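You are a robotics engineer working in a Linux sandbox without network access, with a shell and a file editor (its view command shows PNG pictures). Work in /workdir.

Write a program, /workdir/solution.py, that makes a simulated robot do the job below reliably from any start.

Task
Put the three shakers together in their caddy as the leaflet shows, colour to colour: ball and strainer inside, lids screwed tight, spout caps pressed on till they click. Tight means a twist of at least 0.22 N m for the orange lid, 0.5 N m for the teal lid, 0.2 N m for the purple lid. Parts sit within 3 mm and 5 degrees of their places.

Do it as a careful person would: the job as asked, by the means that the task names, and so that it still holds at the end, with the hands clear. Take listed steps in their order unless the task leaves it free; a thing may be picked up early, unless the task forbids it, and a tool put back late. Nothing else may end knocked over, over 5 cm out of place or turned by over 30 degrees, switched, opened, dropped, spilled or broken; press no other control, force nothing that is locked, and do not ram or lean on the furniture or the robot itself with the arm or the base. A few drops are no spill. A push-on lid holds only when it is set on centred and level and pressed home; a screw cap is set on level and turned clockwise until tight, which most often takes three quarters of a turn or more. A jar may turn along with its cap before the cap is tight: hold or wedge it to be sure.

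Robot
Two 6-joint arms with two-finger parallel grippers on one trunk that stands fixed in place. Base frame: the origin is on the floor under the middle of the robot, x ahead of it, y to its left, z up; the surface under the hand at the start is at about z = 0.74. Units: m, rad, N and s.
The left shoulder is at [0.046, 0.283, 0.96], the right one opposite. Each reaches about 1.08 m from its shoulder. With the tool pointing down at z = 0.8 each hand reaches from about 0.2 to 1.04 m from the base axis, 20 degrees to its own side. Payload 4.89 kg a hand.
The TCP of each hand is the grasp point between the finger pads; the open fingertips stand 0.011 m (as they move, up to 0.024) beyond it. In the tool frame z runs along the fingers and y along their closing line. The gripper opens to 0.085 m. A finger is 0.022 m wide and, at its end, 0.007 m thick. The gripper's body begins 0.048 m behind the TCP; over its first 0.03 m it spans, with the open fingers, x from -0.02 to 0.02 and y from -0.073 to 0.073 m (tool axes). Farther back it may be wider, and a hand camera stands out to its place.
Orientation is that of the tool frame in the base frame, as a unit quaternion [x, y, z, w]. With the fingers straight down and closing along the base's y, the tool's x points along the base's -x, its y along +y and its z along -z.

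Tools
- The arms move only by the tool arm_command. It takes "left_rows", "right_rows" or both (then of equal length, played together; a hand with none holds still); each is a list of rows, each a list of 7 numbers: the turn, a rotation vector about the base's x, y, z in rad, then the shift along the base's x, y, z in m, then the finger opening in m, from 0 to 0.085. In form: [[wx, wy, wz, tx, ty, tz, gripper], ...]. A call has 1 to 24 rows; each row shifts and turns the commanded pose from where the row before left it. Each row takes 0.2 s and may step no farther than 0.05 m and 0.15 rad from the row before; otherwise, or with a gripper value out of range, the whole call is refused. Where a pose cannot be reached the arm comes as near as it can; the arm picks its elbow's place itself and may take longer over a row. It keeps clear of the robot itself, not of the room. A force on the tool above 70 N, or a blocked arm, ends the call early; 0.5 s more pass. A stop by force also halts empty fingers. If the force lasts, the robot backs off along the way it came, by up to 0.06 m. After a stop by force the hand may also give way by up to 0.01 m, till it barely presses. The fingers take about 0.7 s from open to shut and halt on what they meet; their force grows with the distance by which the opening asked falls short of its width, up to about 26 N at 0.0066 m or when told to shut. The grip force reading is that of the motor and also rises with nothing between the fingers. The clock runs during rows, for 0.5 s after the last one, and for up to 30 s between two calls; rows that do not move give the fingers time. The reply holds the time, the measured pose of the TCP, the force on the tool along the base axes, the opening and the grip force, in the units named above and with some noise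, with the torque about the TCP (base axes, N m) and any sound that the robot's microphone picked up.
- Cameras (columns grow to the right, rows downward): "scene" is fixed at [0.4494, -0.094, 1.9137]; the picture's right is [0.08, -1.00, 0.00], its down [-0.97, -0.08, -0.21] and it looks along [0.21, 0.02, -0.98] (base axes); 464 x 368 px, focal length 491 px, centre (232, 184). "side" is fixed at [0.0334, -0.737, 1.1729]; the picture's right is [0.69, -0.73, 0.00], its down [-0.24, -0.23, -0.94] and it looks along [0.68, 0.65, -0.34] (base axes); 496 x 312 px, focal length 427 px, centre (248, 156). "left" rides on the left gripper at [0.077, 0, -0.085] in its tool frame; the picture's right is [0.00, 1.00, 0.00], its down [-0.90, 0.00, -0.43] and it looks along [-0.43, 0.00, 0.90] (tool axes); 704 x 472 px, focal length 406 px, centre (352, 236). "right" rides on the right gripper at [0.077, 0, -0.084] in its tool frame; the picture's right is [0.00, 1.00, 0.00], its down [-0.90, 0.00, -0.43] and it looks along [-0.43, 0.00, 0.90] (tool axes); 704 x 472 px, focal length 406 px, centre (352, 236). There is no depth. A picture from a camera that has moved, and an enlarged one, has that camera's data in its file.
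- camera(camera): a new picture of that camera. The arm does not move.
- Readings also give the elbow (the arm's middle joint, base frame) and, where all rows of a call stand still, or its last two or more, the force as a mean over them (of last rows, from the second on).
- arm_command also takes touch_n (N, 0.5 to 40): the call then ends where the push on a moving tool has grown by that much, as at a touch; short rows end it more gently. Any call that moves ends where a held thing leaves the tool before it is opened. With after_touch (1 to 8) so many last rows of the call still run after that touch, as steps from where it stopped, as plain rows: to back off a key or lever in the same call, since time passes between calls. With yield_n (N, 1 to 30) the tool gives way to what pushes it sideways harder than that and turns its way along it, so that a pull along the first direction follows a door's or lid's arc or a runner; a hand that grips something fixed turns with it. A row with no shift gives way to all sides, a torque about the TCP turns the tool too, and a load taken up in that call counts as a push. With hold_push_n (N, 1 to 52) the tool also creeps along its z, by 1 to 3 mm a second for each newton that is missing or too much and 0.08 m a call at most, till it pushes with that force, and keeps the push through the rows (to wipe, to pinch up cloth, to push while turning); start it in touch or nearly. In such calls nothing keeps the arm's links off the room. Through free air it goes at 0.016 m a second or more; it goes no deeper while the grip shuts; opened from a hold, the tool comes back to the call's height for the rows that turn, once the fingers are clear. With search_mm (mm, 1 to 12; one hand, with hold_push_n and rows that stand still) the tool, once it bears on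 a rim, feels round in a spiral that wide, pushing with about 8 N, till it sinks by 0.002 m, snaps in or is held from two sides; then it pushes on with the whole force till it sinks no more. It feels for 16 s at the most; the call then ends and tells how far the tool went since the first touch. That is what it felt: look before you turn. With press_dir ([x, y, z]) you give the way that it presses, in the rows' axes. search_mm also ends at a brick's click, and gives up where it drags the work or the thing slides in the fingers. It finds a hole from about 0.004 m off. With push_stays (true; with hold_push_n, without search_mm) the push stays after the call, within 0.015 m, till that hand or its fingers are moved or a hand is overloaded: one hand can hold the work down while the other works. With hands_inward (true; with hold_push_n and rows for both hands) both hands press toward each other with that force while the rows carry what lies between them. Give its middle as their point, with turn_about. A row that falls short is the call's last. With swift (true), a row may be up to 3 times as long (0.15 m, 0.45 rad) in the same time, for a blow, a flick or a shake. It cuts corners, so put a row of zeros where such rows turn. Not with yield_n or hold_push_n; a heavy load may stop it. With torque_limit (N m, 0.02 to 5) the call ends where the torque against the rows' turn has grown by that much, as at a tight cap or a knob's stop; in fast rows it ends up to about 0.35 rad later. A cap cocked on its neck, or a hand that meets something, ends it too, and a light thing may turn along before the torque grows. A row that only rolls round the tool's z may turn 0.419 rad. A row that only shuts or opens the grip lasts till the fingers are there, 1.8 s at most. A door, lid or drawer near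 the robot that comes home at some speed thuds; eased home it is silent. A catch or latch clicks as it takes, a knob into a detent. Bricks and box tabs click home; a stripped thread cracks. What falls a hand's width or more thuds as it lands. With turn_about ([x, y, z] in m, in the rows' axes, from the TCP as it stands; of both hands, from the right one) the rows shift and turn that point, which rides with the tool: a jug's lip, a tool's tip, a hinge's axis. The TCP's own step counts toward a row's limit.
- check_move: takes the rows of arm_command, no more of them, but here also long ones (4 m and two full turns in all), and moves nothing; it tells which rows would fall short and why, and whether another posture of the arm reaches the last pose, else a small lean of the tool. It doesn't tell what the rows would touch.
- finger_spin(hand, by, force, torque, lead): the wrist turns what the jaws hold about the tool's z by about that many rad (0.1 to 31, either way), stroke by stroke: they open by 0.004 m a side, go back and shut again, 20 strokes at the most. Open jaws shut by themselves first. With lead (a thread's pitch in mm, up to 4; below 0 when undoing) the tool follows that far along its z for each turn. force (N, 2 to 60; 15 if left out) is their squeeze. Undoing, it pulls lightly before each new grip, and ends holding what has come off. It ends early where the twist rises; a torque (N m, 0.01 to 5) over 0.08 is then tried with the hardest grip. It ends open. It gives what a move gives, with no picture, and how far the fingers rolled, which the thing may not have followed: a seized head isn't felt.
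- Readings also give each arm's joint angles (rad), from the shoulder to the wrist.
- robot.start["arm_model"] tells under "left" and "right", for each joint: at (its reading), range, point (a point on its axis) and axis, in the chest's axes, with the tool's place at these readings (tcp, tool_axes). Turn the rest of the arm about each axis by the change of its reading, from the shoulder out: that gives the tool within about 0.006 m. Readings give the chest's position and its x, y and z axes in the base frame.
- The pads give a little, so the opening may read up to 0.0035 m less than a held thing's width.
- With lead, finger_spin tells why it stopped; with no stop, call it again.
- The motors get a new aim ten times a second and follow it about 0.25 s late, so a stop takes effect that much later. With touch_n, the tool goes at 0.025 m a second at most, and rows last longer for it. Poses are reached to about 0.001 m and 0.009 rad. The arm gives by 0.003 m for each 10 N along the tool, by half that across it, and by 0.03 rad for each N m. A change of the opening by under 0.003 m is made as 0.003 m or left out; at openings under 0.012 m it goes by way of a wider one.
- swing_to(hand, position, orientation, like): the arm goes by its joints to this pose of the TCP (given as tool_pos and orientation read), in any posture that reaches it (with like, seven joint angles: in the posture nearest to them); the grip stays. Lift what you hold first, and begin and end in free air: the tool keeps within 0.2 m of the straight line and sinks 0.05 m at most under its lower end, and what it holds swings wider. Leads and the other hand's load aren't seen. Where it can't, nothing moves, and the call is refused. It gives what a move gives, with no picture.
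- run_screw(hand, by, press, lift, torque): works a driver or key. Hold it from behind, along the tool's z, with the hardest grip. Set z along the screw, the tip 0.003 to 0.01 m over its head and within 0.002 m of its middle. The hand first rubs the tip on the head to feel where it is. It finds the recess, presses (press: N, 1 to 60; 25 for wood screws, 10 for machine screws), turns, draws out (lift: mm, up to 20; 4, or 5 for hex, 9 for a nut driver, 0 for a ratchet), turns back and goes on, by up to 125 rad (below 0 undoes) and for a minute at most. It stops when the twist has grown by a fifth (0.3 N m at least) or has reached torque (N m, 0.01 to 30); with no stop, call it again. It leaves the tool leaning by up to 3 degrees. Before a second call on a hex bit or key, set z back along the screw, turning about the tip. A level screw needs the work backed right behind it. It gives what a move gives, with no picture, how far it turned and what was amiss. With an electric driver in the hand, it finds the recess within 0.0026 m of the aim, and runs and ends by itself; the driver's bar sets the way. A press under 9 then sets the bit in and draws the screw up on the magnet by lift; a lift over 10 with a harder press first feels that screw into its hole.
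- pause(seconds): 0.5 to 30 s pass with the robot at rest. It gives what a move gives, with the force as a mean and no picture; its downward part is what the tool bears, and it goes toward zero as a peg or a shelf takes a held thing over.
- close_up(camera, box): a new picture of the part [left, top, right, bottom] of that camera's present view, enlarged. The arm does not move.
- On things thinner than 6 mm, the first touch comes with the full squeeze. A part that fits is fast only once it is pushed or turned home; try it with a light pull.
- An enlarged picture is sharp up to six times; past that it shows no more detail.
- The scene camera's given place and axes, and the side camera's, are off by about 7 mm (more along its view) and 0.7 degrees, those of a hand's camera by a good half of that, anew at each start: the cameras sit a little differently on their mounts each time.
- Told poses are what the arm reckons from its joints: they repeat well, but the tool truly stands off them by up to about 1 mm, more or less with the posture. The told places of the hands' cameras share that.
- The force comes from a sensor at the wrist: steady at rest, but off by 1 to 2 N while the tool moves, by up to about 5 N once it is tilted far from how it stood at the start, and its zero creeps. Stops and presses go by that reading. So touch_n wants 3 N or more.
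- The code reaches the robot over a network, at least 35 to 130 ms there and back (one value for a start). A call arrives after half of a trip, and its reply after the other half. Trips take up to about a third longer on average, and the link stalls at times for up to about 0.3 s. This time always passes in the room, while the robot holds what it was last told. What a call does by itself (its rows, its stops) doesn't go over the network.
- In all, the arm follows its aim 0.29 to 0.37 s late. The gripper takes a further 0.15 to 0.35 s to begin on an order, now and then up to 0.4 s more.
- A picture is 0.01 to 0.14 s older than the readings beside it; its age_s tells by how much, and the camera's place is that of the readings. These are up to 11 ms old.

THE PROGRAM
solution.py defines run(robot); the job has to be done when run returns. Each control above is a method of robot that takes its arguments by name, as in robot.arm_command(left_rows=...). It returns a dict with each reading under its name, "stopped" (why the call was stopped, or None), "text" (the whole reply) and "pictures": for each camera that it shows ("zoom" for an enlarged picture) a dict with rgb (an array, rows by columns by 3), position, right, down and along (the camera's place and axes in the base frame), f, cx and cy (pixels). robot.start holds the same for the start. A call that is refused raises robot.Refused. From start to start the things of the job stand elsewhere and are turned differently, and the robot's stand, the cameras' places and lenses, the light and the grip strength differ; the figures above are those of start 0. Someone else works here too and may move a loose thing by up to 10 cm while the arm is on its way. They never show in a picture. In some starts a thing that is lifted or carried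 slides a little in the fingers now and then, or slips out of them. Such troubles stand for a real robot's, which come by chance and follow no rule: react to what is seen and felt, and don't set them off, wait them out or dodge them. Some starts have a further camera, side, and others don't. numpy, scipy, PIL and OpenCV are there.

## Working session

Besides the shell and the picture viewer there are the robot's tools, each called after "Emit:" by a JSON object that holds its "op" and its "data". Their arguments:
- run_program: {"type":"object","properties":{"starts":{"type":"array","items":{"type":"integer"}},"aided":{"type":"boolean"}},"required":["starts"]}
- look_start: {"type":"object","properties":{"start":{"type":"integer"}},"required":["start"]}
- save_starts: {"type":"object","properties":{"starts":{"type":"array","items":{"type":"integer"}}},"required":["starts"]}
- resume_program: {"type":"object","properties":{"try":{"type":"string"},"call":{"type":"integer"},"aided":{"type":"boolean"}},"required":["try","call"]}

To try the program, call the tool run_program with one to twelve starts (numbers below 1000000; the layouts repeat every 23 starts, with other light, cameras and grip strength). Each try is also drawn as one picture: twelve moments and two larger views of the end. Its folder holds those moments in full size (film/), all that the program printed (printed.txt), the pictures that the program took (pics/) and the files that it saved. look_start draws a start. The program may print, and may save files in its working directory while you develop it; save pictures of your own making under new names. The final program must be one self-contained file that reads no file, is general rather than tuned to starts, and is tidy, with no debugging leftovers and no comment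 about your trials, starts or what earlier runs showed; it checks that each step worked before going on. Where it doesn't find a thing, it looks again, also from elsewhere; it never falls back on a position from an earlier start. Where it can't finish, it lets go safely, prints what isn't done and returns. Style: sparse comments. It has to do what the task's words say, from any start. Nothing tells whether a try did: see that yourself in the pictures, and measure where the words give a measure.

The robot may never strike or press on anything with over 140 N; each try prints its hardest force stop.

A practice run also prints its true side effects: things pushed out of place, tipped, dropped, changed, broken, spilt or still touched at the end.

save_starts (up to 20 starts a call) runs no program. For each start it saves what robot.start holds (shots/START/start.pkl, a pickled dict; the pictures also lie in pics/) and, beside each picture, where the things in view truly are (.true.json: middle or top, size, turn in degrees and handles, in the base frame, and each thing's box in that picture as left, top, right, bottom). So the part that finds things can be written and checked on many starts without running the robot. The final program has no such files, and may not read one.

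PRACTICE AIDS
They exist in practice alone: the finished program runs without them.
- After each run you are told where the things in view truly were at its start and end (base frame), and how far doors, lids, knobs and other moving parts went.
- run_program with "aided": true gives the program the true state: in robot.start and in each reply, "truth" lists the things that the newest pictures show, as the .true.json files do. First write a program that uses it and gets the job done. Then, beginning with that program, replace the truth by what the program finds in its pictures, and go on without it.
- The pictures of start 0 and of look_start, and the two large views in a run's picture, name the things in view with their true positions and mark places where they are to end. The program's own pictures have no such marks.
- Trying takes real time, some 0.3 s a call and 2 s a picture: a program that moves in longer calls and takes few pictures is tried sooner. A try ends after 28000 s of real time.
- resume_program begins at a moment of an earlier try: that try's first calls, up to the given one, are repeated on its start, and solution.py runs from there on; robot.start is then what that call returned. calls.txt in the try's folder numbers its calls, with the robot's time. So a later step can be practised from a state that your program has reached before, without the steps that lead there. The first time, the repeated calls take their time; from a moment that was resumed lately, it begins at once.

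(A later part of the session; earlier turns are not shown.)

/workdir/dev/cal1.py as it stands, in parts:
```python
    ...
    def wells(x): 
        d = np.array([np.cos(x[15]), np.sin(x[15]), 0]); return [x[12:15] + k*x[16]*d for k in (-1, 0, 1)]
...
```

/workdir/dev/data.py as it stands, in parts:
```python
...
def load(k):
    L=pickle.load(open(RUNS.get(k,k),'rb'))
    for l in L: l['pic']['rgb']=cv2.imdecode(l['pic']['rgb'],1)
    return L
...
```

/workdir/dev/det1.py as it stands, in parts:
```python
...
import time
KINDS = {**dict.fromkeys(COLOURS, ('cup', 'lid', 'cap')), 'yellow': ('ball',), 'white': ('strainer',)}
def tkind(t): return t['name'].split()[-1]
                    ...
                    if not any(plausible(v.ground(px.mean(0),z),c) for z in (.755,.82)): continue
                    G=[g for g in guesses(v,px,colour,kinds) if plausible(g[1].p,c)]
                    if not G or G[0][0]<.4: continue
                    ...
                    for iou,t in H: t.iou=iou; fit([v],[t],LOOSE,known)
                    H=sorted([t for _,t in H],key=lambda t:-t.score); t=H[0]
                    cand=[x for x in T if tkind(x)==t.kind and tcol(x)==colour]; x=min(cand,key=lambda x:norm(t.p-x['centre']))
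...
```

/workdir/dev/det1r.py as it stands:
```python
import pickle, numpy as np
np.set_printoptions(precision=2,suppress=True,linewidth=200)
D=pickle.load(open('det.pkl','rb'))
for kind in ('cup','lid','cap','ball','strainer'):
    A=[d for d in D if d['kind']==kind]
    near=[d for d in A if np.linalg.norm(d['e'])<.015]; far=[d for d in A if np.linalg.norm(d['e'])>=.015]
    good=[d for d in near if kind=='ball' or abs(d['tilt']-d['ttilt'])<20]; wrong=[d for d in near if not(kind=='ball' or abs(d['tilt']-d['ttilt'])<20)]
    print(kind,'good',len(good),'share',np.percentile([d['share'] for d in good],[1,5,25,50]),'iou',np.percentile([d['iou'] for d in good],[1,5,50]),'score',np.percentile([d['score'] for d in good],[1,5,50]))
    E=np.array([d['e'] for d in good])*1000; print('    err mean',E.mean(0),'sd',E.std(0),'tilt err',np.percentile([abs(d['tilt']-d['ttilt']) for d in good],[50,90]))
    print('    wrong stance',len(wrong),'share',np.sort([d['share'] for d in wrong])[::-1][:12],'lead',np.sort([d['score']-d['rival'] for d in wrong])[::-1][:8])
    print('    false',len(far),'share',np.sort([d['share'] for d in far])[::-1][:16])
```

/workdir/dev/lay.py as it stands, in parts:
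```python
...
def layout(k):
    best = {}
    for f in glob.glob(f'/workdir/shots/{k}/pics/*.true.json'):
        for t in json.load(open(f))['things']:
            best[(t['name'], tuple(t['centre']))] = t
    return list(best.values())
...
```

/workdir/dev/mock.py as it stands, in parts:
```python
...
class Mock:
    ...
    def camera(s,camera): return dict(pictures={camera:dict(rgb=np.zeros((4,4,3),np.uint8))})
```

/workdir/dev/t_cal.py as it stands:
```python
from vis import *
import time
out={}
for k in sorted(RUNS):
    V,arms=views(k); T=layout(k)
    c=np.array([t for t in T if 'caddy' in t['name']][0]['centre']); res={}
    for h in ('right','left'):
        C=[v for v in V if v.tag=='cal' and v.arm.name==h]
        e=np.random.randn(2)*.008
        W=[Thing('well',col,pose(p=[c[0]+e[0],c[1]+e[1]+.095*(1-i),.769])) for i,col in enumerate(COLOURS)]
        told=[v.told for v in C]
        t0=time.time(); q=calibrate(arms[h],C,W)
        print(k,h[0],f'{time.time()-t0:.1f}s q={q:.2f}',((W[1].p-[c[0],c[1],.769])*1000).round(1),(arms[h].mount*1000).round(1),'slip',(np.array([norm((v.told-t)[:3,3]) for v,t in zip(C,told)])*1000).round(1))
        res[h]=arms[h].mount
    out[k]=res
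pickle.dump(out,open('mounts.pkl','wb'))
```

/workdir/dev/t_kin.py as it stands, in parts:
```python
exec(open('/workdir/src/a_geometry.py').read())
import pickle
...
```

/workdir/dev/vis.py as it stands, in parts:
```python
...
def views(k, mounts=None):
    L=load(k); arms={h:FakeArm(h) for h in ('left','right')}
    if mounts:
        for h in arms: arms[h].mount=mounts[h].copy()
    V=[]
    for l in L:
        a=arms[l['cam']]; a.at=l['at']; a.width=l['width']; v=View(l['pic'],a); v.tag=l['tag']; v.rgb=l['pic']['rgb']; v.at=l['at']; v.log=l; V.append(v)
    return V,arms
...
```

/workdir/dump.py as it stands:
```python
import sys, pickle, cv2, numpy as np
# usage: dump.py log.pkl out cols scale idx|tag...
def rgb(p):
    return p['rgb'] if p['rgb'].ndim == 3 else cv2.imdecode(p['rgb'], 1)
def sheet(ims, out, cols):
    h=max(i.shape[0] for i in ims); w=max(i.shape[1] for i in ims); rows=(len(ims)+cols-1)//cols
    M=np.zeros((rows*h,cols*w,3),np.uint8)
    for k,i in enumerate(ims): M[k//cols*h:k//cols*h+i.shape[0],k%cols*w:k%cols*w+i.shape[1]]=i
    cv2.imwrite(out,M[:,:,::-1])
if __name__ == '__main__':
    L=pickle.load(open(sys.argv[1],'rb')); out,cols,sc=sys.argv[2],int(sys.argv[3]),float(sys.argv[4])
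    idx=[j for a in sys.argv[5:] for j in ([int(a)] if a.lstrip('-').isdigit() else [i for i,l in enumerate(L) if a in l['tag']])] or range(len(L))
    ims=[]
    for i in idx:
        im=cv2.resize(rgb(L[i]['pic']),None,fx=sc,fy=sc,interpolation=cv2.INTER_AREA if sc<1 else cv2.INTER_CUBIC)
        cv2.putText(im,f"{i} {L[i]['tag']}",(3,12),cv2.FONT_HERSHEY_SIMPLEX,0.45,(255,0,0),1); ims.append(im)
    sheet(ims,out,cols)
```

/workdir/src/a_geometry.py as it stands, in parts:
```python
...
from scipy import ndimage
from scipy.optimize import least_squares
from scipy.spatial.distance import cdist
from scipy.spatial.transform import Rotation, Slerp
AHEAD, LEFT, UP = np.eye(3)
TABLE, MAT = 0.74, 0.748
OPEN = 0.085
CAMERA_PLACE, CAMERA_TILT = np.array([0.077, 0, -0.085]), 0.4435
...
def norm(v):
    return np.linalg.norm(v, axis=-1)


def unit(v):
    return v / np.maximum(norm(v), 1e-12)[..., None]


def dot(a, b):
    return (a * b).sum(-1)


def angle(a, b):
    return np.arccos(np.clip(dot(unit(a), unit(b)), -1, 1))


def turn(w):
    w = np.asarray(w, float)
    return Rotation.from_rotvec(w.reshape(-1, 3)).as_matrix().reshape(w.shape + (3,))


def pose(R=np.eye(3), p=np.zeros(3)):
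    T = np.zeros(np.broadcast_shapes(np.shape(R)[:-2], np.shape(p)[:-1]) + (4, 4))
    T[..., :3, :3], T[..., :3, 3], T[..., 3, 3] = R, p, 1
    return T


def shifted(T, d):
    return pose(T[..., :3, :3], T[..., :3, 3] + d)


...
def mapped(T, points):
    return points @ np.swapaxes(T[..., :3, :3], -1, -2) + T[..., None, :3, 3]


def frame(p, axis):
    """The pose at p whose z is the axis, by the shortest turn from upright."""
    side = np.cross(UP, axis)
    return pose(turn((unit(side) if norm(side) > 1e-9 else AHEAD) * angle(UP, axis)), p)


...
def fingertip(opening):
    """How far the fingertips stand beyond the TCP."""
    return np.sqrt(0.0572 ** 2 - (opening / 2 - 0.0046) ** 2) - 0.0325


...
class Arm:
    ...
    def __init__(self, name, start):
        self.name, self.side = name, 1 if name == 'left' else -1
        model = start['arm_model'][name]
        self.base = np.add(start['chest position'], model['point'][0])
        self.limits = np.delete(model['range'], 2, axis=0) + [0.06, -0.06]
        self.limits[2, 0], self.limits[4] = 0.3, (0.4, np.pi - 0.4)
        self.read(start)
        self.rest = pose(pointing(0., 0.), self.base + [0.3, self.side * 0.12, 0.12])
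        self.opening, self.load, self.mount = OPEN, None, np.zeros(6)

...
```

```bash
cd /workdir && cat > src/b_vision.py <<'EOF'


# ---------------------------------------------------------------- the things

class Shape:
    """A solid of revolution about its middle. Profile rows: radius and height in mm,
    whether the next face bears the thing's colour, and how well this corner shows."""
    PITCH = 0.0025

    def __init__(self, profile):
        r, h, tone, crease = np.array(profile, float).T
        r, h = r / 1000, (h - h.max() / 2) / 1000
        self.radius, self.half, self.corners = r.max(), h.max(), np.column_stack([r, h])
        self.r, self.h, self.dr = r[:-1], h[:-1], np.diff(r)
        self.dh = np.where(np.diff(h) == 0, 1e-5, np.diff(h))
        self.tone, self.crease = np.r_[tone[:-1], 0], crease
        self.ring, phase = self.spread(2 * np.pi * r)
        self.out = np.column_stack([np.cos(2 * np.pi * phase), np.sin(2 * np.pi * phase), 0 * phase])
        self.cloud = self.out * r[self.ring, None] + np.outer(h[self.ring], UP)
        self.face, self.run = self.spread(abs(self.dh))

    def spread(self, lengths):
        counts = (lengths / self.PITCH).astype(int)
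        return np.repeat(np.arange(len(counts)), counts), np.concatenate([(np.arange(n) + 0.5) / n for n in counts])

    def below(self, axis):
        """How far the thing reaches under its middle when its axis stands so."""
        return (np.stack([norm(axis[..., :2]), -axis[..., 2]], -1) @ self.corners.T).max(-1)

    def hit(self, eye, rays):
        """For each ray the face that it meets first (-1 for none) and the distance."""
        slope, start = rays[:, 2:] * self.dr, self.r * self.dh + (eye[2] - self.h) * self.dr
        a = dot(rays[:, :2], rays[:, :2])[:, None] * self.dh ** 2 - slope ** 2
        b = (rays[:, :2] @ eye[:2])[:, None] * self.dh ** 2 - slope * start
        c = eye[:2] @ eye[:2] * self.dh ** 2 - start ** 2
        with np.errstate(all='ignore'):
            t = (np.multiply.outer([1, -1], np.sqrt(b * b - a * c)) - b) / a
            run = (eye[2] + t * rays[:, 2:] - self.h) / self.dh
        t = np.where((run >= 0) & (run <= 1) & (t > 0), t, 9).min(0)
        return np.where(t.min(1) < 9, t.argmin(1), -1), t.min(1)

    def contour(self, eye):
        """Points where an edge may show from the eye, their tangents, and for creases the corner's number."""
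        r, h = self.corners[self.ring].T
        before, after = (self.dh[i] * (self.out @ eye - r) > self.dr[i] * (eye[2] - h) for i in (self.ring - 1, self.ring))
        keep = (before != after) | before & (self.crease[self.ring] > 0)
        points, tangents = [self.cloud[keep]], [np.cross(UP, self.out[keep])]
        corner = [np.where(before & after, self.ring, 0)[keep]]
        cosine = ((self.r + self.dr * (eye[2] - self.h) / self.dh) / norm(eye[:2]))[self.face]
        keep = (abs(cosine) < 1) & (self.dh[self.face] > 0)
        i, run = self.face[keep], self.run[keep]
        for side in (1, -1):
            phase = np.arctan2(eye[1], eye[0]) + side * np.arccos(cosine[keep])
            out = np.column_stack([np.cos(phase), np.sin(phase), 0 * phase])
            tangents.append(out * self.dr[i, None] + np.outer(self.dh[i], UP))
            points.append(out * self.r[i, None] + np.outer(self.h[i], UP) + tangents[-1] * run[:, None])
            corner.append(0 * i)
        return np.vstack(points), unit(np.vstack(tangents)), np.concatenate(corner)


SHAPES = {
    'well': Shape([(0, 0, 0, 0), (31.45, 0, 0, 0), (31.45, 0.7, 1, 0), (31.4, 29.3, 1, 0.3), (30.6, 30, 1, 0), (27.8, 30, 1, 0),
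                   (26.4, 27.7, 1, 0), (26.55, 1.7, 0, 0.5), (0, 1.7, 0, 0)]),
    'cup': Shape([(0, 0, 0, 0), (23.9, 0, 0, 0.3), (26.3, 58.1, 1, 1), (26.9, 83.9, 0, 1), (26.9, 110, 0, 0.5), (25.2, 110, 0, 0.5),
                  (22.5, 3, 0, 0), (0, 3, 0, 0)]),
    'ball': Shape([(14.85 * np.sin(a), 14.85 * (1 - np.cos(a)), 1, 0) for a in np.linspace(0, np.pi, 13)]),
    'strainer': Shape([(0, 0, 1, 0), (21.8, 0, 0, 0.5), (22, 8.6, 0, 0), (26.45, 8.6, 0, 0.3), (26.6, 9.8, 1, 1), (20.3, 10, 0, 1),
                       (20.3, 2, 0, 0), (6.4, 2, 0, 0), (6.35, 21.4, 1, 0.5), (5.7, 22, 1, 0), (0, 22, 0, 0)]),
    'lid': Shape([(0, 28, 1, 0), (27.8, 28, 1, 0), (27.8, 0, 1, 0.5), (30.4, 0, 1, 0.3), (30.55, 28.7, 1, 0.4), (28.2, 31.3, 1, 0),
                  (9, 31.3, 1, 0), (8.9, 43.5, 1, 0), (8, 45, 1, 0), (6.8, 45, 1, 0.8), (6.8, 29, 1, 0), (0, 29, 0, 0)]),
    'cap': Shape([(0, 14, 1, 0), (9.9, 14, 1, 0), (9.9, 0, 1, 0.8), (12.45, 0, 1, 0.3), (12.65, 17, 1, 0.5), (11.4, 18, 1, 0), (0, 18, 0, 0)])}
COLOURS = ('orange', 'teal', 'purple')
KINDS = {**dict.fromkeys(COLOURS, ('cup', 'lid', 'cap')), 'yellow': ('ball',), 'white': ('strainer',)}
WELL_SPACING, WELL_HEIGHT = 0.095, MAT + 0.021


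class Thing:
    """A part, or a well of the caddy, with its pose and how well that fits the pictures."""

    def __init__(self, kind, colour, T):
        self.kind, self.colour, self.T, self.shape = kind, colour, T, SHAPES[kind]
        self.score = self.share = self.lead = 0.

    def __str__(self):
        return f'{self.colour} {self.kind}'

    @property
    def p(self):
        return self.T[:3, 3]

    @property
    def axis(self):
        return self.T[:3, 2]

    @property
    def tilt(self):
        return angle(self.axis, UP)

    def at(self, T):
        return Thing(self.kind, self.colour, T)

    def like(self, other):
        return (self.kind, self.colour) == (other.kind, other.colour)

    def solids(self):
        r, h = self.shape.radius, self.shape.half
        pieces = {'lid': [(r, -h, 0.0085), (0.009, 0.0085, h)], 'strainer': [(r, -h, -0.001), (0.007, -0.001, h)]}
        return [(self.T @ pose(p=UP * (a + b) / 2), (r, r, (b - a) / 2), r) for r, a, b in pieces.get(self.kind, [(r, -h, h)])]

    def balls(self):
        """Rows of x, y, z, radius that about fill the thing."""
        r, h = self.shape.radius, self.shape.half
        if self.kind in ('lid', 'strainer'):
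            small = h * 0.7
            points = [*(turn(a * UP) @ [r - 0.8 * small, 0, small - h] for a in np.arange(8) * np.pi / 4), UP * (h - small)]
        else:
            small, points = r * 1.15, np.outer(np.linspace(-1, 1, 4), UP * max(h - 0.7 * r, 0))
        return np.column_stack([mapped(self.T, np.array(points)), np.full(len(points), small)])

    def hit(self, eye, rays):
        R = self.T[:3, :3]
        return self.shape.hit((eye - self.p) @ R, rays @ R)

    def hides(self, eye, points):
        rays, lengths = unit(points - eye), norm(points - eye)
        hidden = norm(np.cross(rays, self.p - eye)) < np.hypot(self.shape.radius, self.shape.half)
        if hidden.any():
            hidden[hidden] = self.hit(eye, rays[hidden])[1] < lengths[hidden] - 0.0015
        return hidden


# ---------------------------------------------------------------- seeing

class View:
    """One picture of a hand camera."""

    def __init__(self, picture, arm):
        self.arm, self.f = arm, picture['f']
        self.centre = np.array([picture['cx'], picture['cy']]) - 0.5
        axes = Rotation.from_matrix(np.column_stack([picture[key] for key in ('right', 'down', 'along')]))
        self.told = pose(axes.as_matrix(), picture['position'])
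        self.place()
        self.image = cv2.GaussianBlur(np.asarray(picture['rgb'], np.float32), (0, 0), 0.7)
        self.light = np.log(self.image + 12)
        self.size = np.array(self.image.shape[1::-1])
        self.tones, self.masks = {}, {}
        self.fingers = np.zeros(self.image.shape[:2], np.uint8)
        y, z = arm.width / 2, fingertip(arm.width)
        links = [[(0.012, y - 0.001, z + 0.001), (0.012, y + 0.009, z + 0.001), (0.012, y - 0.001, z - 0.04), (0.012, y + 0.02, z - 0.04)],
                 [(0.012, y + 0.001, z - 0.036), (0.012, y + 0.03, z - 0.036), (0.018, 0.073, -0.07), (0.018, 0.004, -0.065)]]
        for link, side in itertools.product(links, (1, -1)):
            corners = np.vstack([np.multiply(link, (a, side, 1)) for a in (1, -1)])
            cv2.fillConvexPoly(self.fingers, self.hull(mapped(arm.at, corners)), 1)

    def place(self):
        self.T = self.told @ pose(turn(self.arm.mount[3:]), self.arm.mount[:3])
        self.eye, self.R = self.T[:3, 3], self.T[:3, :3]

    def pixels(self, points):
        local = (points - self.eye) @ self.R
        return self.centre + self.f * local[..., :2] / np.maximum(local[..., 2:], 0.01)

    def hull(self, points):
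        return cv2.convexHull(self.pixels(points).round().astype(np.int32))

    def rays(self, pixels):
        flat = (pixels - self.centre) / self.f
        return unit(np.concatenate([flat, np.ones_like(flat[..., :1])], -1)) @ self.R.T

    def ground(self, pixels, height):
        rays = self.rays(pixels)
        return self.eye + rays * (height - self.eye[2]) / np.minimum(rays[..., 2:], -1e-3)

    def read(self, image, pixels):
        x, y = np.moveaxis(pixels.round().clip(0, self.size - 1).astype(int), -1, 0)
        return image[y, x]

    def shows(self, pixels):
        return ((pixels > 2) & (pixels < self.size - 3)).all(-1) & (self.read(self.fingers, pixels) == 0)

    def tone(self, colour):
        """How much each pixel has the colour, from 0 to 1; white counts by brightness alone."""
        if colour not in self.tones:
            red, green, blue = np.moveaxis(self.light, 2, 0)
            a, b = red - green, green - blue
            limits = {'orange': lambda: ((a - 0.26) / 0.2, (b - 0.05) / 0.1), 'teal': lambda: ((-a - 0.2) / 0.3, (b + 0.25) / 0.1),
                      'purple': lambda: ((a - b - 0.2) / 0.35, (-b - 0.05) / 0.15, (a + 0.05) / 0.1),
                      'yellow': lambda: ((b - 0.42) / 0.3, (0.4 - a) / 0.08, (a + 0.1) / 0.1)}
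            self.tones[colour] = blue / 0.2 if colour == 'white' else np.min(limits[colour](), 0).clip(0, 1)
        return self.tones[colour]

    def mask(self, colour):
        if colour not in self.masks:
            self.masks[colour] = self.whites() if colour == 'white' else self.tone(colour) > 0.5
        return self.masks[colour]

    def whites(self):
        """Narrow stretches that are neutral and lighter than their surroundings."""
        small = cv2.resize((self.light * 40).astype(np.uint8), None, fx=0.25, fy=0.25, interpolation=cv2.INTER_AREA)
        around = cv2.resize(cv2.medianBlur(small, 41).astype(np.float32), self.size.tolist()) / 40
        warmth, wood = (x[..., 0] - x[..., 2] for x in (self.light, around))
        blue = self.light[..., 2]
        lighter = (blue - around[..., 2] > 0.16) & (cv2.morphologyEx(blue, cv2.MORPH_TOPHAT, np.ones((27, 27))) > 0.12)
        return lighter & (np.ptp(self.light, axis=2) < 0.33) & ((wood < 0.22) | (warmth < wood - 0.15))

    def patches(self, colour, known=()):
        """Pixels of each patch of the colour that shows whole and belongs to no known thing, largest first."""
        mask = self.mask(colour).astype(np.uint8)
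        for thing in known:
            if thing.colour == colour or colour == 'white' and thing.kind == 'cup':
                hull = self.hull(mapped(thing.T, thing.shape.cloud * 1.06))
                cv2.polylines(cv2.fillConvexPoly(mask, hull, 0), [hull], True, 0, 4)
        mask = cv2.morphologyEx(mask & (self.fingers == 0), cv2.MORPH_CLOSE, np.ones((3, 3)))
        found = []
        for outline in cv2.findContours(mask, cv2.RETR_EXTERNAL, cv2.CHAIN_APPROX_NONE)[0]:
            border = outline[:, 0]
            if len(border) > 25:
                size = np.ptp(border, axis=0).max() * norm(self.ground(border.mean(0), MAT) - self.eye) / self.f
                if 0.018 < size < 0.18 and np.mean([self.shows(border + d) for d in ((2, 2), (-2, 2))]) > 0.9:
                    filled = cv2.drawContours(0 * mask, [cv2.convexHull(outline) if colour == 'white' else outline], 0, 1, -1)
                    found.append(cv2.findNonZero(filled)[:, 0])
        return sorted(found, key=len, reverse=True)

    def cover(self, thing, others):
        """How much of the thing's coloured surface shows its colour; NaN where the picture cannot tell."""
        span = np.ptp(self.pixels(mapped(thing.T, thing.shape.cloud)), axis=0)
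        grid = self.pixels(thing.p) + span * np.mgrid[-0.6:0.6:30j, -0.6:0.6:30j].reshape(2, -1).T
        rays = self.rays(grid)
        face, length = thing.hit(self.eye, rays)
        toned = (thing.shape.tone[face] > 0) & (face != 0)
        keep = toned & self.shows(grid)
        for other in set(others) - {thing}:
            keep[keep] = ~other.hides(self.eye, (self.eye + rays * length[:, None])[keep])
        if keep.sum() < max(40, 0.5 * toned.sum()) or norm(thing.p - self.eye) > 0.5:
            return np.nan
        return self.read(self.mask(thing.colour), grid[keep]).mean()

    def snap(self, pixels, normals, reach, colour, sides):
        """The offset of the best edge along each normal and its quality. Sides tell where the colour lies, 0 for unknown."""
        step = 0.5 if reach < 5 else 1.
        pad = int(round(2 / step))
        offsets = np.arange(-int(reach / step) - pad, int(reach / step) + pad + 1) * step
        strips = (pixels[:, None] + offsets[:, None] * normals[:, None]).astype(np.float32)
        along = (normals[:, None, ::-1] * [1.2, -1.2]).astype(np.float32)
        first, middle, last = (cv2.remap(self.image, strips + k * along, None, cv2.INTER_LINEAR, None, cv2.BORDER_REPLICATE) for k in (-1, 0, 1))
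        colours = (first + middle + last) / 3
        change = ndimage.gaussian_filter1d(norm(np.gradient(colours, step, axis=1)), 0.35 / step, axis=1)
        strength = (change - 0.4 * norm(last - first)).clip(0) / (colours.mean(2) + 30)
        tone = cv2.remap(self.tone(colour), strips, None, cv2.INTER_LINEAR, None, cv2.BORDER_REPLICATE)
        gate = np.where(sides[:, None] != 0, (1.6 * sides[:, None] * (tone[:, :-2 * pad] - tone[:, 2 * pad:])).clip(0, 1), 1)
        a, b, c = (change[:, pad + k:len(offsets) - pad + k] for k in (-1, 0, 1))
        quality = (strength ** 2 / (strength ** 2 + 0.025 ** 2))[:, pad:-pad] * gate * ((b >= a) & (b > c))
        best = np.arange(len(pixels)), np.argmax(quality * strength[:, pad:-pad] ** 0.3 * np.exp(-(offsets[pad:-pad] / reach) ** 2), 1)
        fine = ((a - c) / np.minimum(2 * (a - 2 * b + c), -1e-6))[best].clip(-0.5, 0.5)
        return offsets[pad:-pad][best[1]] + step * fine, quality[best]

    def edges(self, thing, reach, others=()):
        """Rows of: edge point, how the edge moves in the picture as the point moves, its offset, weight and quality."""
        shape, R = thing.shape, thing.T[:3, :3]
        points, tangents, corner = shape.contour((self.eye - thing.p) @ R)
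        points = points @ R.T + thing.p
        keep = self.shows(self.pixels(points))
        for other in {thing, *others}:
            keep[keep] = ~other.hides(self.eye, points[keep])
        points, tangents, corner, pixels = points[keep], tangents[keep] @ R.T, corner[keep], self.pixels(points[keep])
        normals = unit(self.pixels(points + 1e-4 * tangents) - pixels)[:, ::-1] * [1, -1]
        inner, outer = thing.hit(self.eye, self.rays(np.vstack([pixels - 1.5 * normals, pixels + 1.5 * normals])))[0].reshape(2, -1)
        sides = shape.tone[inner] - shape.tone[outer]
        weights = np.where(sides != 0, 1, np.where(corner > 0, shape.crease[corner], np.where(np.minimum(inner, outer) < 0, 0.5, 0.2)))
        weights = weights * norm(np.cross(tangents, unit(points - self.eye)))
        keep = (inner != outer) & ((corner == 0) | (sides != 0) | (np.maximum(inner, outer) == corner) & (abs(inner - outer) == 1))
        if reach > 5:
            keep &= sides != 0
        if not keep.any():
            return np.zeros((0, 9))
        points, pixels, normals = points[keep], pixels[keep], normals[keep]
        slopes = np.column_stack([self.f * normals, -dot(normals, pixels - self.centre)]) @ self.R.T / ((points - self.eye) @ self.R[:, 2:])
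        offsets, quality = self.snap(pixels, normals, reach, thing.colour, sides[keep])
        return np.column_stack([points, slopes, offsets, weights[keep], quality])


def solve(J, rows, reach, stiffness, strain):
    """The robust least-squares step for edge rows, held by springs that are already strained."""
    offsets, trust = rows[:, 6], rows[:, 7] * rows[:, 8]
    weights = trust
    for scale in (reach, reach / 2, reach / 3, reach / 4):
        step = np.linalg.solve((J.T * weights) @ J + stiffness, J.T @ (weights * offsets) - stiffness @ strain)
        weights = trust / (1 + ((offsets - J @ step) / scale) ** 2)
    return step


def fit(views, things, spread, others=(), reaches=(9, 4, 2.5, 2), axes=np.eye(3)):
    """Moves the things together onto their edges. The spread (m and rad, along the axes) is how far they may be off."""
    start, moved = np.mean([thing.p for thing in things], 0), np.zeros(6)
    A = np.kron(np.eye(2), axes)
    stiffness = A @ np.diag(np.asarray(spread, float) ** -2) @ A.T
    for reach in reaches:
        rows = np.vstack([view.edges(thing, reach, [*others, *things]) for view in views for thing in things])
        pivot = start + moved[:3]
        J = np.column_stack([rows[:, 3:6], np.cross(rows[:, :3] - pivot, rows[:, 3:6])])
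        step = solve(J, rows, reach, stiffness, moved)
        moved += step
        for thing in things:
            thing.T = pose(turn(step[3:]), pivot + step[:3]) @ shifted(thing.T, -pivot)
    support = rows[:, 8] * np.exp(-0.5 * ((rows[:, 6] - J @ step) / 0.8) ** 2)
    for thing in things:
        thing.score, thing.share = rows[:, 7] @ (support - 0.45), rows[:, 7] @ support / (rows[:, 7].sum() + 3)
    return things[0].share


def calibrate(arm, views, wells):
    """Finds how the hand's camera truly sits, from pictures of the wells taken from several sides."""
    spread = np.r_[0.02, 0.02, 0.001, 1e-4, 1e-4, 0.05, [0.004] * 3, [0.01] * 3, [0.0004] * 3 * len(views)]
    state = np.r_[np.zeros(6), arm.mount, np.zeros(3 * len(views))]
    told = [view.told for view in views]
    for reach in (36, 20, 10, 5, 2.5, 2, 2):
        pivot, blocks, columns = wells[1].p.copy(), [], []
        for k, view in enumerate(views):
            rows = np.vstack([view.edges(well, reach, wells) for well in wells])
            points, slopes = rows[:, :3], rows[:, 3:6]
            blocks.append(rows)
            columns.append(np.column_stack([slopes, np.cross(points - pivot, slopes), -slopes @ view.R, -np.cross(points - view.eye, slopes) @ view.R,
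                                            np.kron(np.eye(len(views))[k], -slopes)]))
        J, rows = np.vstack(columns), np.vstack(blocks)
        step = solve(J, rows, reach, np.diag((3 / spread) ** 2), state)
        state += step
        arm.mount = state[6:12].copy()
        for well in wells:
            well.T = pose(turn(step[3:6]), pivot + step[:3]) @ shifted(well.T, -pivot)
        for view, T, slip in zip(views, told, state[12:].reshape(-1, 3)):
            view.told = shifted(T, slip)
            view.place()
    return min(rows[:, 7] @ (rows[:, 8] * (abs(rows[:, 6]) < 1)) / (rows[:, 7].sum() + 3) for rows in blocks)


def directions(tilt, count):
    return [turn(a * UP) @ [np.sin(np.radians(tilt)), 0, np.cos(np.radians(tilt))] for a in np.arange(count) * 2 * np.pi / count]


STANCES = {'ball': [UP], 'cup': [UP, *directions(14, 4), *directions(90, 16), -UP],
           'strainer': [UP, *directions(18, 6), *directions(149, 8)],
           'lid': [UP, *directions(12, 4), *directions(90, 10), *directions(148, 8)],
           'cap': [UP, *directions(25, 6), *directions(90, 10), -UP]}
LOOSE = (0.03, 0.03, 0.004, 0.3, 0.3, 0.3)
FLAT = (0.02, 0.02, 0.0005, 1e-4, 1e-4, 0.1)


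def guesses(view, pixels, colour):
    """Resting parts whose coloured outline would cover this patch of pixels, best first, with the overlap."""
    low, high = pixels.min(0), pixels.max(0)
    middle, size = (low + high) / 2, (high - low).max() * 0.85 + 4
    grid = (middle + size * np.mgrid[-1:1:26j, -1:1:26j].reshape(2, -1).T).round()
    grid = grid[view.shows(grid)]
    patch = np.isin(grid @ [1, 4096], pixels @ [1, 4096])
    rays, found = view.rays(grid), []
    for kind in KINDS[colour] if patch.any() else ():
        shape = SHAPES[kind]
        for axis in STANCES[kind]:
            band = 0.016 * axis * (kind == 'cup')
            height = (TABLE + MAT) / 2 + shape.below(axis) + band[2]
            thing, aim = Thing(kind, colour, frame(np.zeros(3), axis)), grid[patch].mean(0)
            for _ in range(2):
                thing.T[:3, 3] = view.ground(aim, height) - band
                face = thing.hit(view.eye, rays)[0]
                covered = face >= 0 if kind == 'strainer' else shape.tone[face] > 0
                if covered.any():
                    aim = aim + grid[patch].mean(0) - grid[covered].mean(0)
            found.append(((covered & patch).sum() / (covered | patch).sum(), thing))
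    return sorted(found, key=lambda pair: -pair[0])


def identify(views, candidates, others):
    """Fits each candidate and gives the best, with its lead over any that would need another grasp."""
    for thing in candidates:
        fit(views[-1:], [thing], LOOSE, others)
        if len(views) > 1:
            fit(views, [thing], LOOSE, others, (14, 7, 4, 2.5, 2))
        if thing.kind == 'ball':
            thing.T = pose(p=thing.p)
        thing.score -= 3 * (thing.tilt > 0.8)
    best = max(candidates, key=lambda thing: thing.score)
    best.lead = best.score - max([0] + [thing.score for thing in candidates if thing.kind != best.kind or angle(thing.axis, best.axis) > 0.5])
    return best


def find_caddy(view, group):
    """Moves the group (the three wells first, then what stands in them) to where the picture shows it."""
    spots = [(i, pixels.mean(0)) for i, colour in enumerate(COLOURS) for pixels in view.patches(colour)]
    row, best = group[0].p - group[2].p, None
    for ((i, first), (j, second)), height in itertools.product(itertools.combinations(spots, 2), (0.775, 0.825, 0.875)):
        a, b = view.ground(first, height), view.ground(second, height)
        if i < j and abs(norm(a - b) / (j - i) - WELL_SPACING) < 0.012:
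            R = turn(UP * (np.arctan2(*(a - b)[1::-1]) - np.arctan2(*row[1::-1])))
            move = pose(R, ((a + b) - R @ (group[i].p + group[j].p)) / 2 * [1, 1, 0])
            trial = [thing.at(move @ thing.T) for thing in group]
            if fit([view], trial, (0.02, 0.02, 0.003, 1e-4, 1e-4, 0.1), reaches=(20, 9, 4, 2.5, 2)) > (best[0].share if best else 0.5):
                best = trial
    for thing, found in zip(group, best or ()):
        thing.T = shifted(found.T, UP * (group[0].p[2] - best[0].p[2]) * 0 + UP * (thing.p[2] - found.p[2]))
    return best is not None


def find_mat(views, guess):
    """The middle of the grey mat, from where it meets the wood."""
    middle, shifts = np.r_[guess, 0], np.arange(-0.12, 0.12, 0.001)
    for k, across, along in ((0, AHEAD, 0.7 * MAT_SIZE[1] * LEFT), (1, LEFT, 0.7 * MAT_SIZE[0] * AHEAD)):
        contrast = np.zeros(len(shifts))
        for view, side in itertools.product(views, (1, -1)):
            points = middle + np.outer(side * MAT_SIZE[k] + shifts, across)[:, None] + np.outer(np.linspace(-1, 1, 40), along)
            points[..., 2] = np.where(side * (view.eye[k] - points[..., k]) > 0, TABLE, MAT)
            inner, outer = (view.pixels(points + 0.003 * x * side * across) for x in (-1, 1))
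            warmer = (view.read(view.light, outer) - view.read(view.light, inner)) @ [1, 0, -1]
            contrast += (warmer.clip(-0.1, 0.3) * view.shows(inner) * view.shows(outer)).sum(1)
        middle[k] += shifts[ndimage.gaussian_filter1d(contrast, 2).argmax()]
    return middle[:2]
EOF
python - <<'EOF'
s=open('/workdir/src/b_vision.py').read()
s=s.replace("shifted(found.T, UP * (group[0].p[2] - best[0].p[2]) * 0 + UP * (thing.p[2] - found.p[2]))","shifted(found.T, UP * (thing.p[2] - found.p[2]))")
open('/workdir/src/b_vision.py','w').write(s)
s=open('/workdir/src/a_geometry.py').read()
s=s.replace("TABLE, MAT = 0.74, 0.748\n","TABLE, MAT, MAT_SIZE = 0.74, 0.748, (0.131, 0.441)\n").replace("from scipy.optimize import least_squares\n","")
open('/workdir/src/a_geometry.py','w').write(s)
EOF
cd dev && cat > t2.py <<'EOF'
from det1 import *
import time
for k in sorted(RUNS):
    V,arms=views(k); T=layout(k); c=np.array([t for t in T if 'caddy' in t['name']][0]['centre'])
    W=[Thing('well',col,pose(p=[0,.095*(1-i),WELL_HEIGHT])) for i,col in enumerate(COLOURS)]
    t0=time.time(); ok=find_caddy(V[0],W); t1=time.time()-t0; e0=(W[1].p-c)[:2]*1000
    q=[calibrate(arms[h],[v for v in V if v.tag=='cal' and v.arm.name==h],W) for h in ('right','left')]
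    for v in V:
        if v.tag!='cal': v.place()
    t0=time.time(); m=find_mat([v for v in V if v.tag.split()[0] in ('first','survey','cal')],c[:2]+np.random.uniform(-.07,.07,2))
    print(k,ok,f'{t1:.2f}s',e0.round(1),np.round(q,2),'mat',((m-c[:2])*1000).round(1),f'{time.time()-t0:.2f}s')
EOF
python t2.py; python t_cal.py >/dev/null; sed -i 's/guesses(v,px,colour,kinds)/guesses(v,px,colour)/; s/^KINDS = .*//' det1.py; sed -i 's/H=sorted(\[t for _,t in H\],key=lambda t:-t.score)/H=sorted([t for _,t in H],key=lambda t:-t.score+3*(t.tilt>.8))/' det1.py; python det1.py >/dev/null; python det1r.py
```

```text
0 True 1.24s [ 4.9 -4.8] [0.91 0.92] mat [15.9 11.8] 0.19s
1 True 1.29s [-2.7  0. ] [0.91 0.85] mat [15.9 11.4] 0.18s
4 True 2.45s [ 5.1 -2.2] [0.88 0.91] mat [14.8 10.7] 0.10s
5 True 0.68s [1.5 4. ] [0.93 0.77] mat [16.3 10.7] 0.13s
6 True 1.15s [ 2.2 -1.6] [0.81 0.86] mat [13.9 10.3] 0.11s
9 True 1.00s [4.1 4.1] [0.88 0.91] mat [12.5 11.1] 0.09s
10 True 1.29s [3.8 1.7] [0.9  0.84] mat [ 15.7 -12.1] 0.11s
11 True 0.61s [-3.5  1.1] [0.87 0.89] mat [16.6 11.1] 0.09s
14 True 0.96s [3.7 1. ] [0.84 0.85] mat [15.7 11.3] 0.13s
17 True 1.39s [ 0.1 -3. ] [0.9  0.91] mat [16.5 11. ] 0.09s
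18 True 0.87s [-4.4 -3. ] [0.9  0.89] mat [15.4 10.7] 0.09s
21 True 1.41s [-3.5 -4.5] [0.64 0.63] mat [ 14.3 -11.7] 0.10s
cup good 136 share [0.6  0.66 0.73 0.76] iou [0.29 0.42 0.77] score [20.48 25.63 37.83]
    err mean [ 0.18 -0.14 -0.46] sd [1.97 1.3  1.57] tilt err [0.47 1.55]
    wrong stance 4 share [0.46 0.42 0.39 0.39] lead [101.64  97.68  93.74   4.62]
    false 7 share [0.58 0.58 0.44 0.44 0.23 0.1  0.04]
lid good 147 share [0.67 0.73 0.8  0.85] iou [0.83 0.86 0.94] score [24.07 30.96 42.83]
    err mean [ 0.31 -0.41  0.05] sd [1.26 0.81 1.03] tilt err [0.42 0.77]
    wrong stance 1 share [0.43] lead [2.23]
    false 0 share []
cap good 203 share [0.62 0.68 0.76 0.82] iou [0.77 0.82 0.91] score [ 8.21 11.51 17.36]
    err mean [ 0.57 -0.55 -1.08] sd [1.82 1.32 1.94] tilt err [1.65 4.31]
    wrong stance 16 share [0.84 0.84 0.82 0.8  0.79 0.79 0.79 0.79 0.79 0.78 0.77 0.76] lead [10.26  6.94  6.91  6.88  6.87  6.78  6.56  6.5 ]
    false 13 share [0.76 0.69 0.69 0.67 0.65 0.63 0.6  0.54 0.51 0.43 0.36 0.35 0.18]
ball good 265 share [0.61 0.65 0.75 0.8 ] iou [0.8  0.88 0.96] score [ 6.01  8.37 14.03]
    err mean [ 0.79 -0.66 -1.44] sd [2.32 1.99 2.7 ] tilt err [ 3.19 10.19]
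    wrong stance 0 share [] lead []
    false 6 share [0.19 0.19 0.18 0.08 0.08 0.06]
strainer good 210 share [0.41 0.67 0.84 0.89] iou [0.45 0.63 0.88] score [-4.15 20.65 64.76]
    err mean [ 0.05 -0.16 -0.45] sd [1.62 1.56 1.61] tilt err [0.51 1.57]
    wrong stance 12 share [0.59 0.41 0.4  0.39 0.37 0.37 0.36 0.35 0.34 0.31 0.22 0.2 ] lead [28.03 27.81 26.16 17.82 14.18 13.34 10.13  8.55]
    false 292 share [0.57 0.56 0.56 0.52 0.52 0.5  0.49 0.48 0.47 0.47 0.47 0.47 0.47 0.46 0.46 0.45]
```

```bash
cd /workdir/dev && cat > t3.py <<'EOF'
from det1 import *
M = pickle.load(open('mounts.pkl', 'rb'))
for k in (0,1,9,10,17):
    V,arms=views(k,M[k]); T=layout(k); c=np.array([t for t in T if 'caddy' in t['name']][0]['centre'])*[1,1,0]
    out=[]
    for ax,across,along,ctr in ((0,AHEAD,.3*LEFT,.13),(1,LEFT,.09*AHEAD,.44)):
        sh=np.arange(-.03,.03,.0005)
        for side in (1,-1):
            best=[]
            for inside in (True,False):
                con=np.zeros(len(sh))
                for v in V:
                    if (side*(v.eye[ax]-c[ax]-side*ctr)<-.02)!=inside: continue
                    P=c+np.outer(side*ctr+sh,across)[:,None]+np.outer(np.linspace(-1,1,60),along); P[...,2]=MAT if inside else TABLE
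                    i,o=(v.pixels(P+.0015*x*side*across) for x in (-1,1))
                    con+=(((v.read(v.light,o)-v.read(v.light,i))@[1,0,-1]).clip(-.1,.3)*v.shows(i)*v.shows(o)).sum(1)
                best.append(round((side*ctr+sh[con.argmax()])*1000,1) if con.max()>3 else None)
            out.append(best)
    print(k,out)
k=21;V,arms=views(k,M[k]); T=layout(k); c=np.array([t for t in T if 'caddy' in t['name']][0]['centre'])*[1,1,0]
print([(i,v.tag) for i,v in enumerate(V)])
EOF
python t3.py; cd ..; python dump.py runs/012_start21/log.pkl tmp/a.png 2 1.1 "side teal shaker" "hover teal shaker" "side white" "survey 0.2"
```

```text
0 [[np.float64(149.0), None], [np.float64(-120.0), np.float64(-119.5)], [np.float64(428.0), np.float64(427.5)], [np.float64(-429.5), np.float64(-430.0)]]
1 [[np.float64(149.0), None], [np.float64(-119.5), np.float64(-119.0)], [np.float64(426.5), np.float64(427.5)], [np.float64(-430.0), np.float64(-429.5)]]
9 [[np.float64(149.5), np.float64(150.0)], [np.float64(-120.0), np.float64(-119.0)], [np.float64(430.5), np.float64(429.5)], [np.float64(-430.0), np.float64(-430.0)]]
10 [[np.float64(149.0), None], [np.float64(-120.0), np.float64(-119.0)], [np.float64(429.0), np.float64(430.0)], [np.float64(-429.5), np.float64(-429.5)]]
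17 [[np.float64(149.5), np.float64(150.0)], [np.float64(-119.5), np.float64(-119.0)], [np.float64(430.0), np.float64(429.0)], [np.float64(-430.0), None]]
[(0, 'first'), (1, 'survey 0.2'), (2, 'survey 0'), (3, 'survey -0.2'), (4, 'cal'), (5, 'cal'), (6, 'cal'), (7, 'cal'), (8, 'hover mixing ball'), (9, 'hover mixing ball'), (10, 'hover purple spout cap'), (11, 'hover purple lid'), (12, 'side orange lid'), (13, 'hover orange lid'), (14, 'hover teal spout cap'), (15, 'hover teal lid'), (16, 'hover orange spout cap'), (17, 'hover mixing ball'), (18, 'survey 0.2'), (19, 'survey 0'), (20, 'survey -0.2'), (21, 'cal'), (22, 'cal'), (23, 'cal'), (24, 'cal'), (25, 'hover orange shaker cup'), (26, 'hover white strainer'), (27, 'side teal shaker cup'), (28, 'hover teal shaker cup'), (29, 'hover purple shaker cup'), (30, 'hover white strainer'), (31, 'side white strainer'), (32, 'hover white strainer')]
```

View /workdir/tmp/a.png

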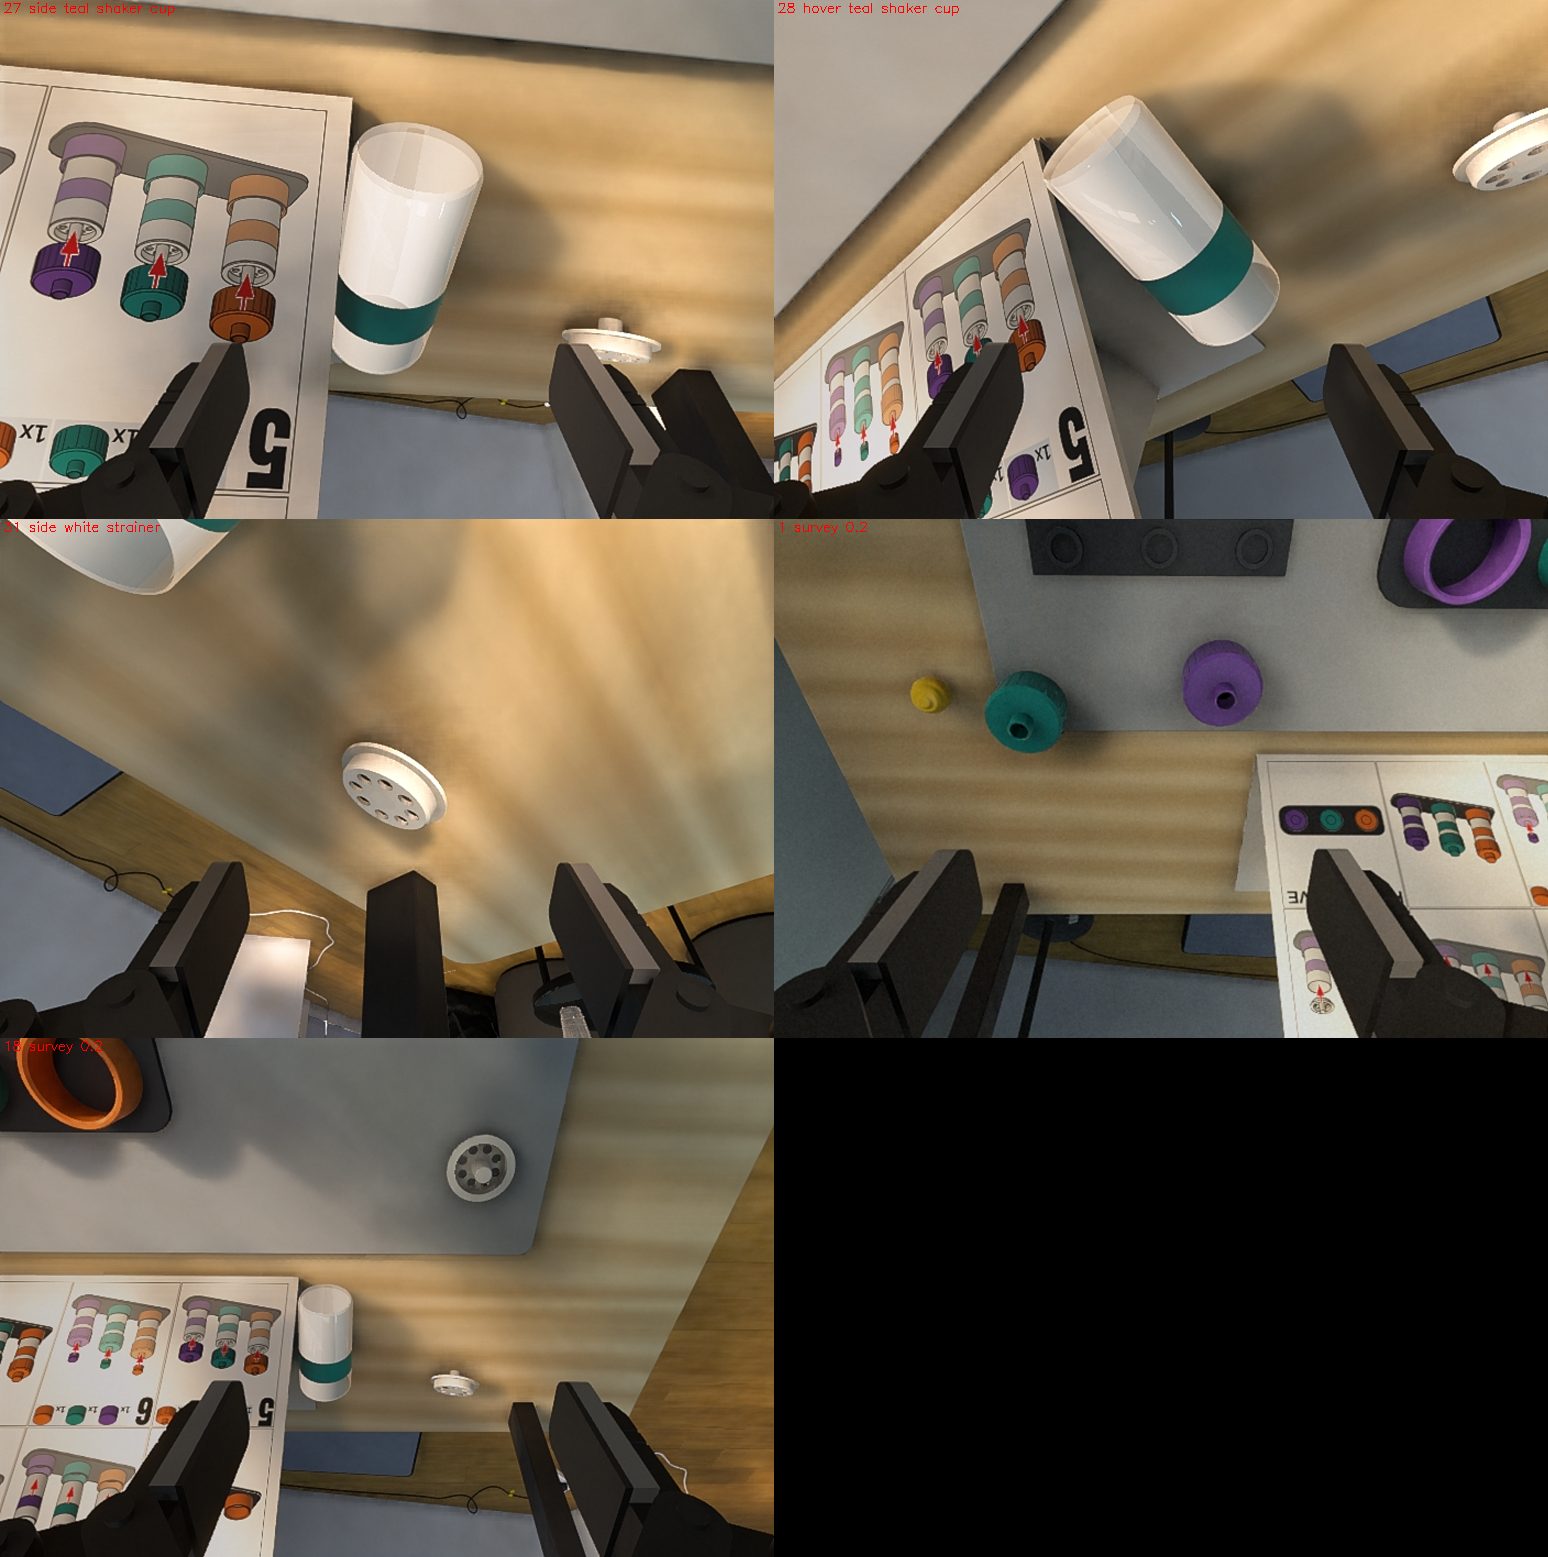

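```bash
cd /workdir && sed -i 's/(0.131, 0.441)$/(0.135, 0.43)/' src/a_geometry.py && cd dev && cat > t4.py <<'EOF'
from det1 import *
M = pickle.load(open('mounts.pkl', 'rb'))
ims=[]
for k in (21,9):
    V,arms=views(k,M[k]); T=layout(k); c=np.array([t for t in T if 'caddy' in t['name']][0]['centre'])*[1,1,0]
    st=np.r_[find_mat(V,c[:2]),0]; print(k,(st-c)*1000,[ (t['name'],np.round(np.array(t['centre'])-st,3),t['yaw']) for t in T if t['tilt']>80 and 'ball' not in t['name']])
    foot=np.array([.169,0,.74]); up=unit(np.array([.145,0,.265]))
    def P(y,s): return st+foot+y*LEFT+s*up
    for v in V:
        if (k==21 and V.index(v) in (1,18,27,28)) or (k==9 and v.tag in('survey 0.2',)):
            im=v.rgb.copy()
            def ln(a,b,col=(255,0,0)):
                for u in v.pixels(np.linspace(a,b,40)): cv2.circle(im,tuple(int(x*8) for x in u.clip(-999,999)),7,col,-1,cv2.LINE_AA,3)
            ln(P(-.218,0),P(.202,0)); ln(P(-.218,0),P(-.218,.3)); ln(P(.202,0),P(.202,.3))
            for z in (.756,):
                q=[st+[-.03+a*.022,-.294+b*.092,z] for a,b in ((1,1),(1,-1),(-1,-1),(-1,1),(1,1))]
                for a,b in zip(q,q[1:]): ln(a,b,(0,255,0))
            q=[st+[a,b,.74] for a,b in ((.395,.61),(.395,-.61),(-.425,-.61),(-.425,.61),(.395,.61))]
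            for a,b in zip(q,q[1:]): ln(a,b,(0,0,255))
            for y in (.45,-.48): ln(st+[.37,y,.74],st+[.37,y,1.1],(255,255,0))
            ims.append(im)
sheet(ims,'/workdir/tmp/a.png',2)
EOF
python t4.py
```

```text
21 [15. -1.  0.] [('teal shaker cup', array([0.227, 0.239, 0.765]), 83.0), ('white strainer', array([0.294, 0.376, 0.752]), 180.0)]
9 [15.  0.  0.] [('purple shaker cup', array([0.23 , 0.262, 0.766]), -86.0)]
```

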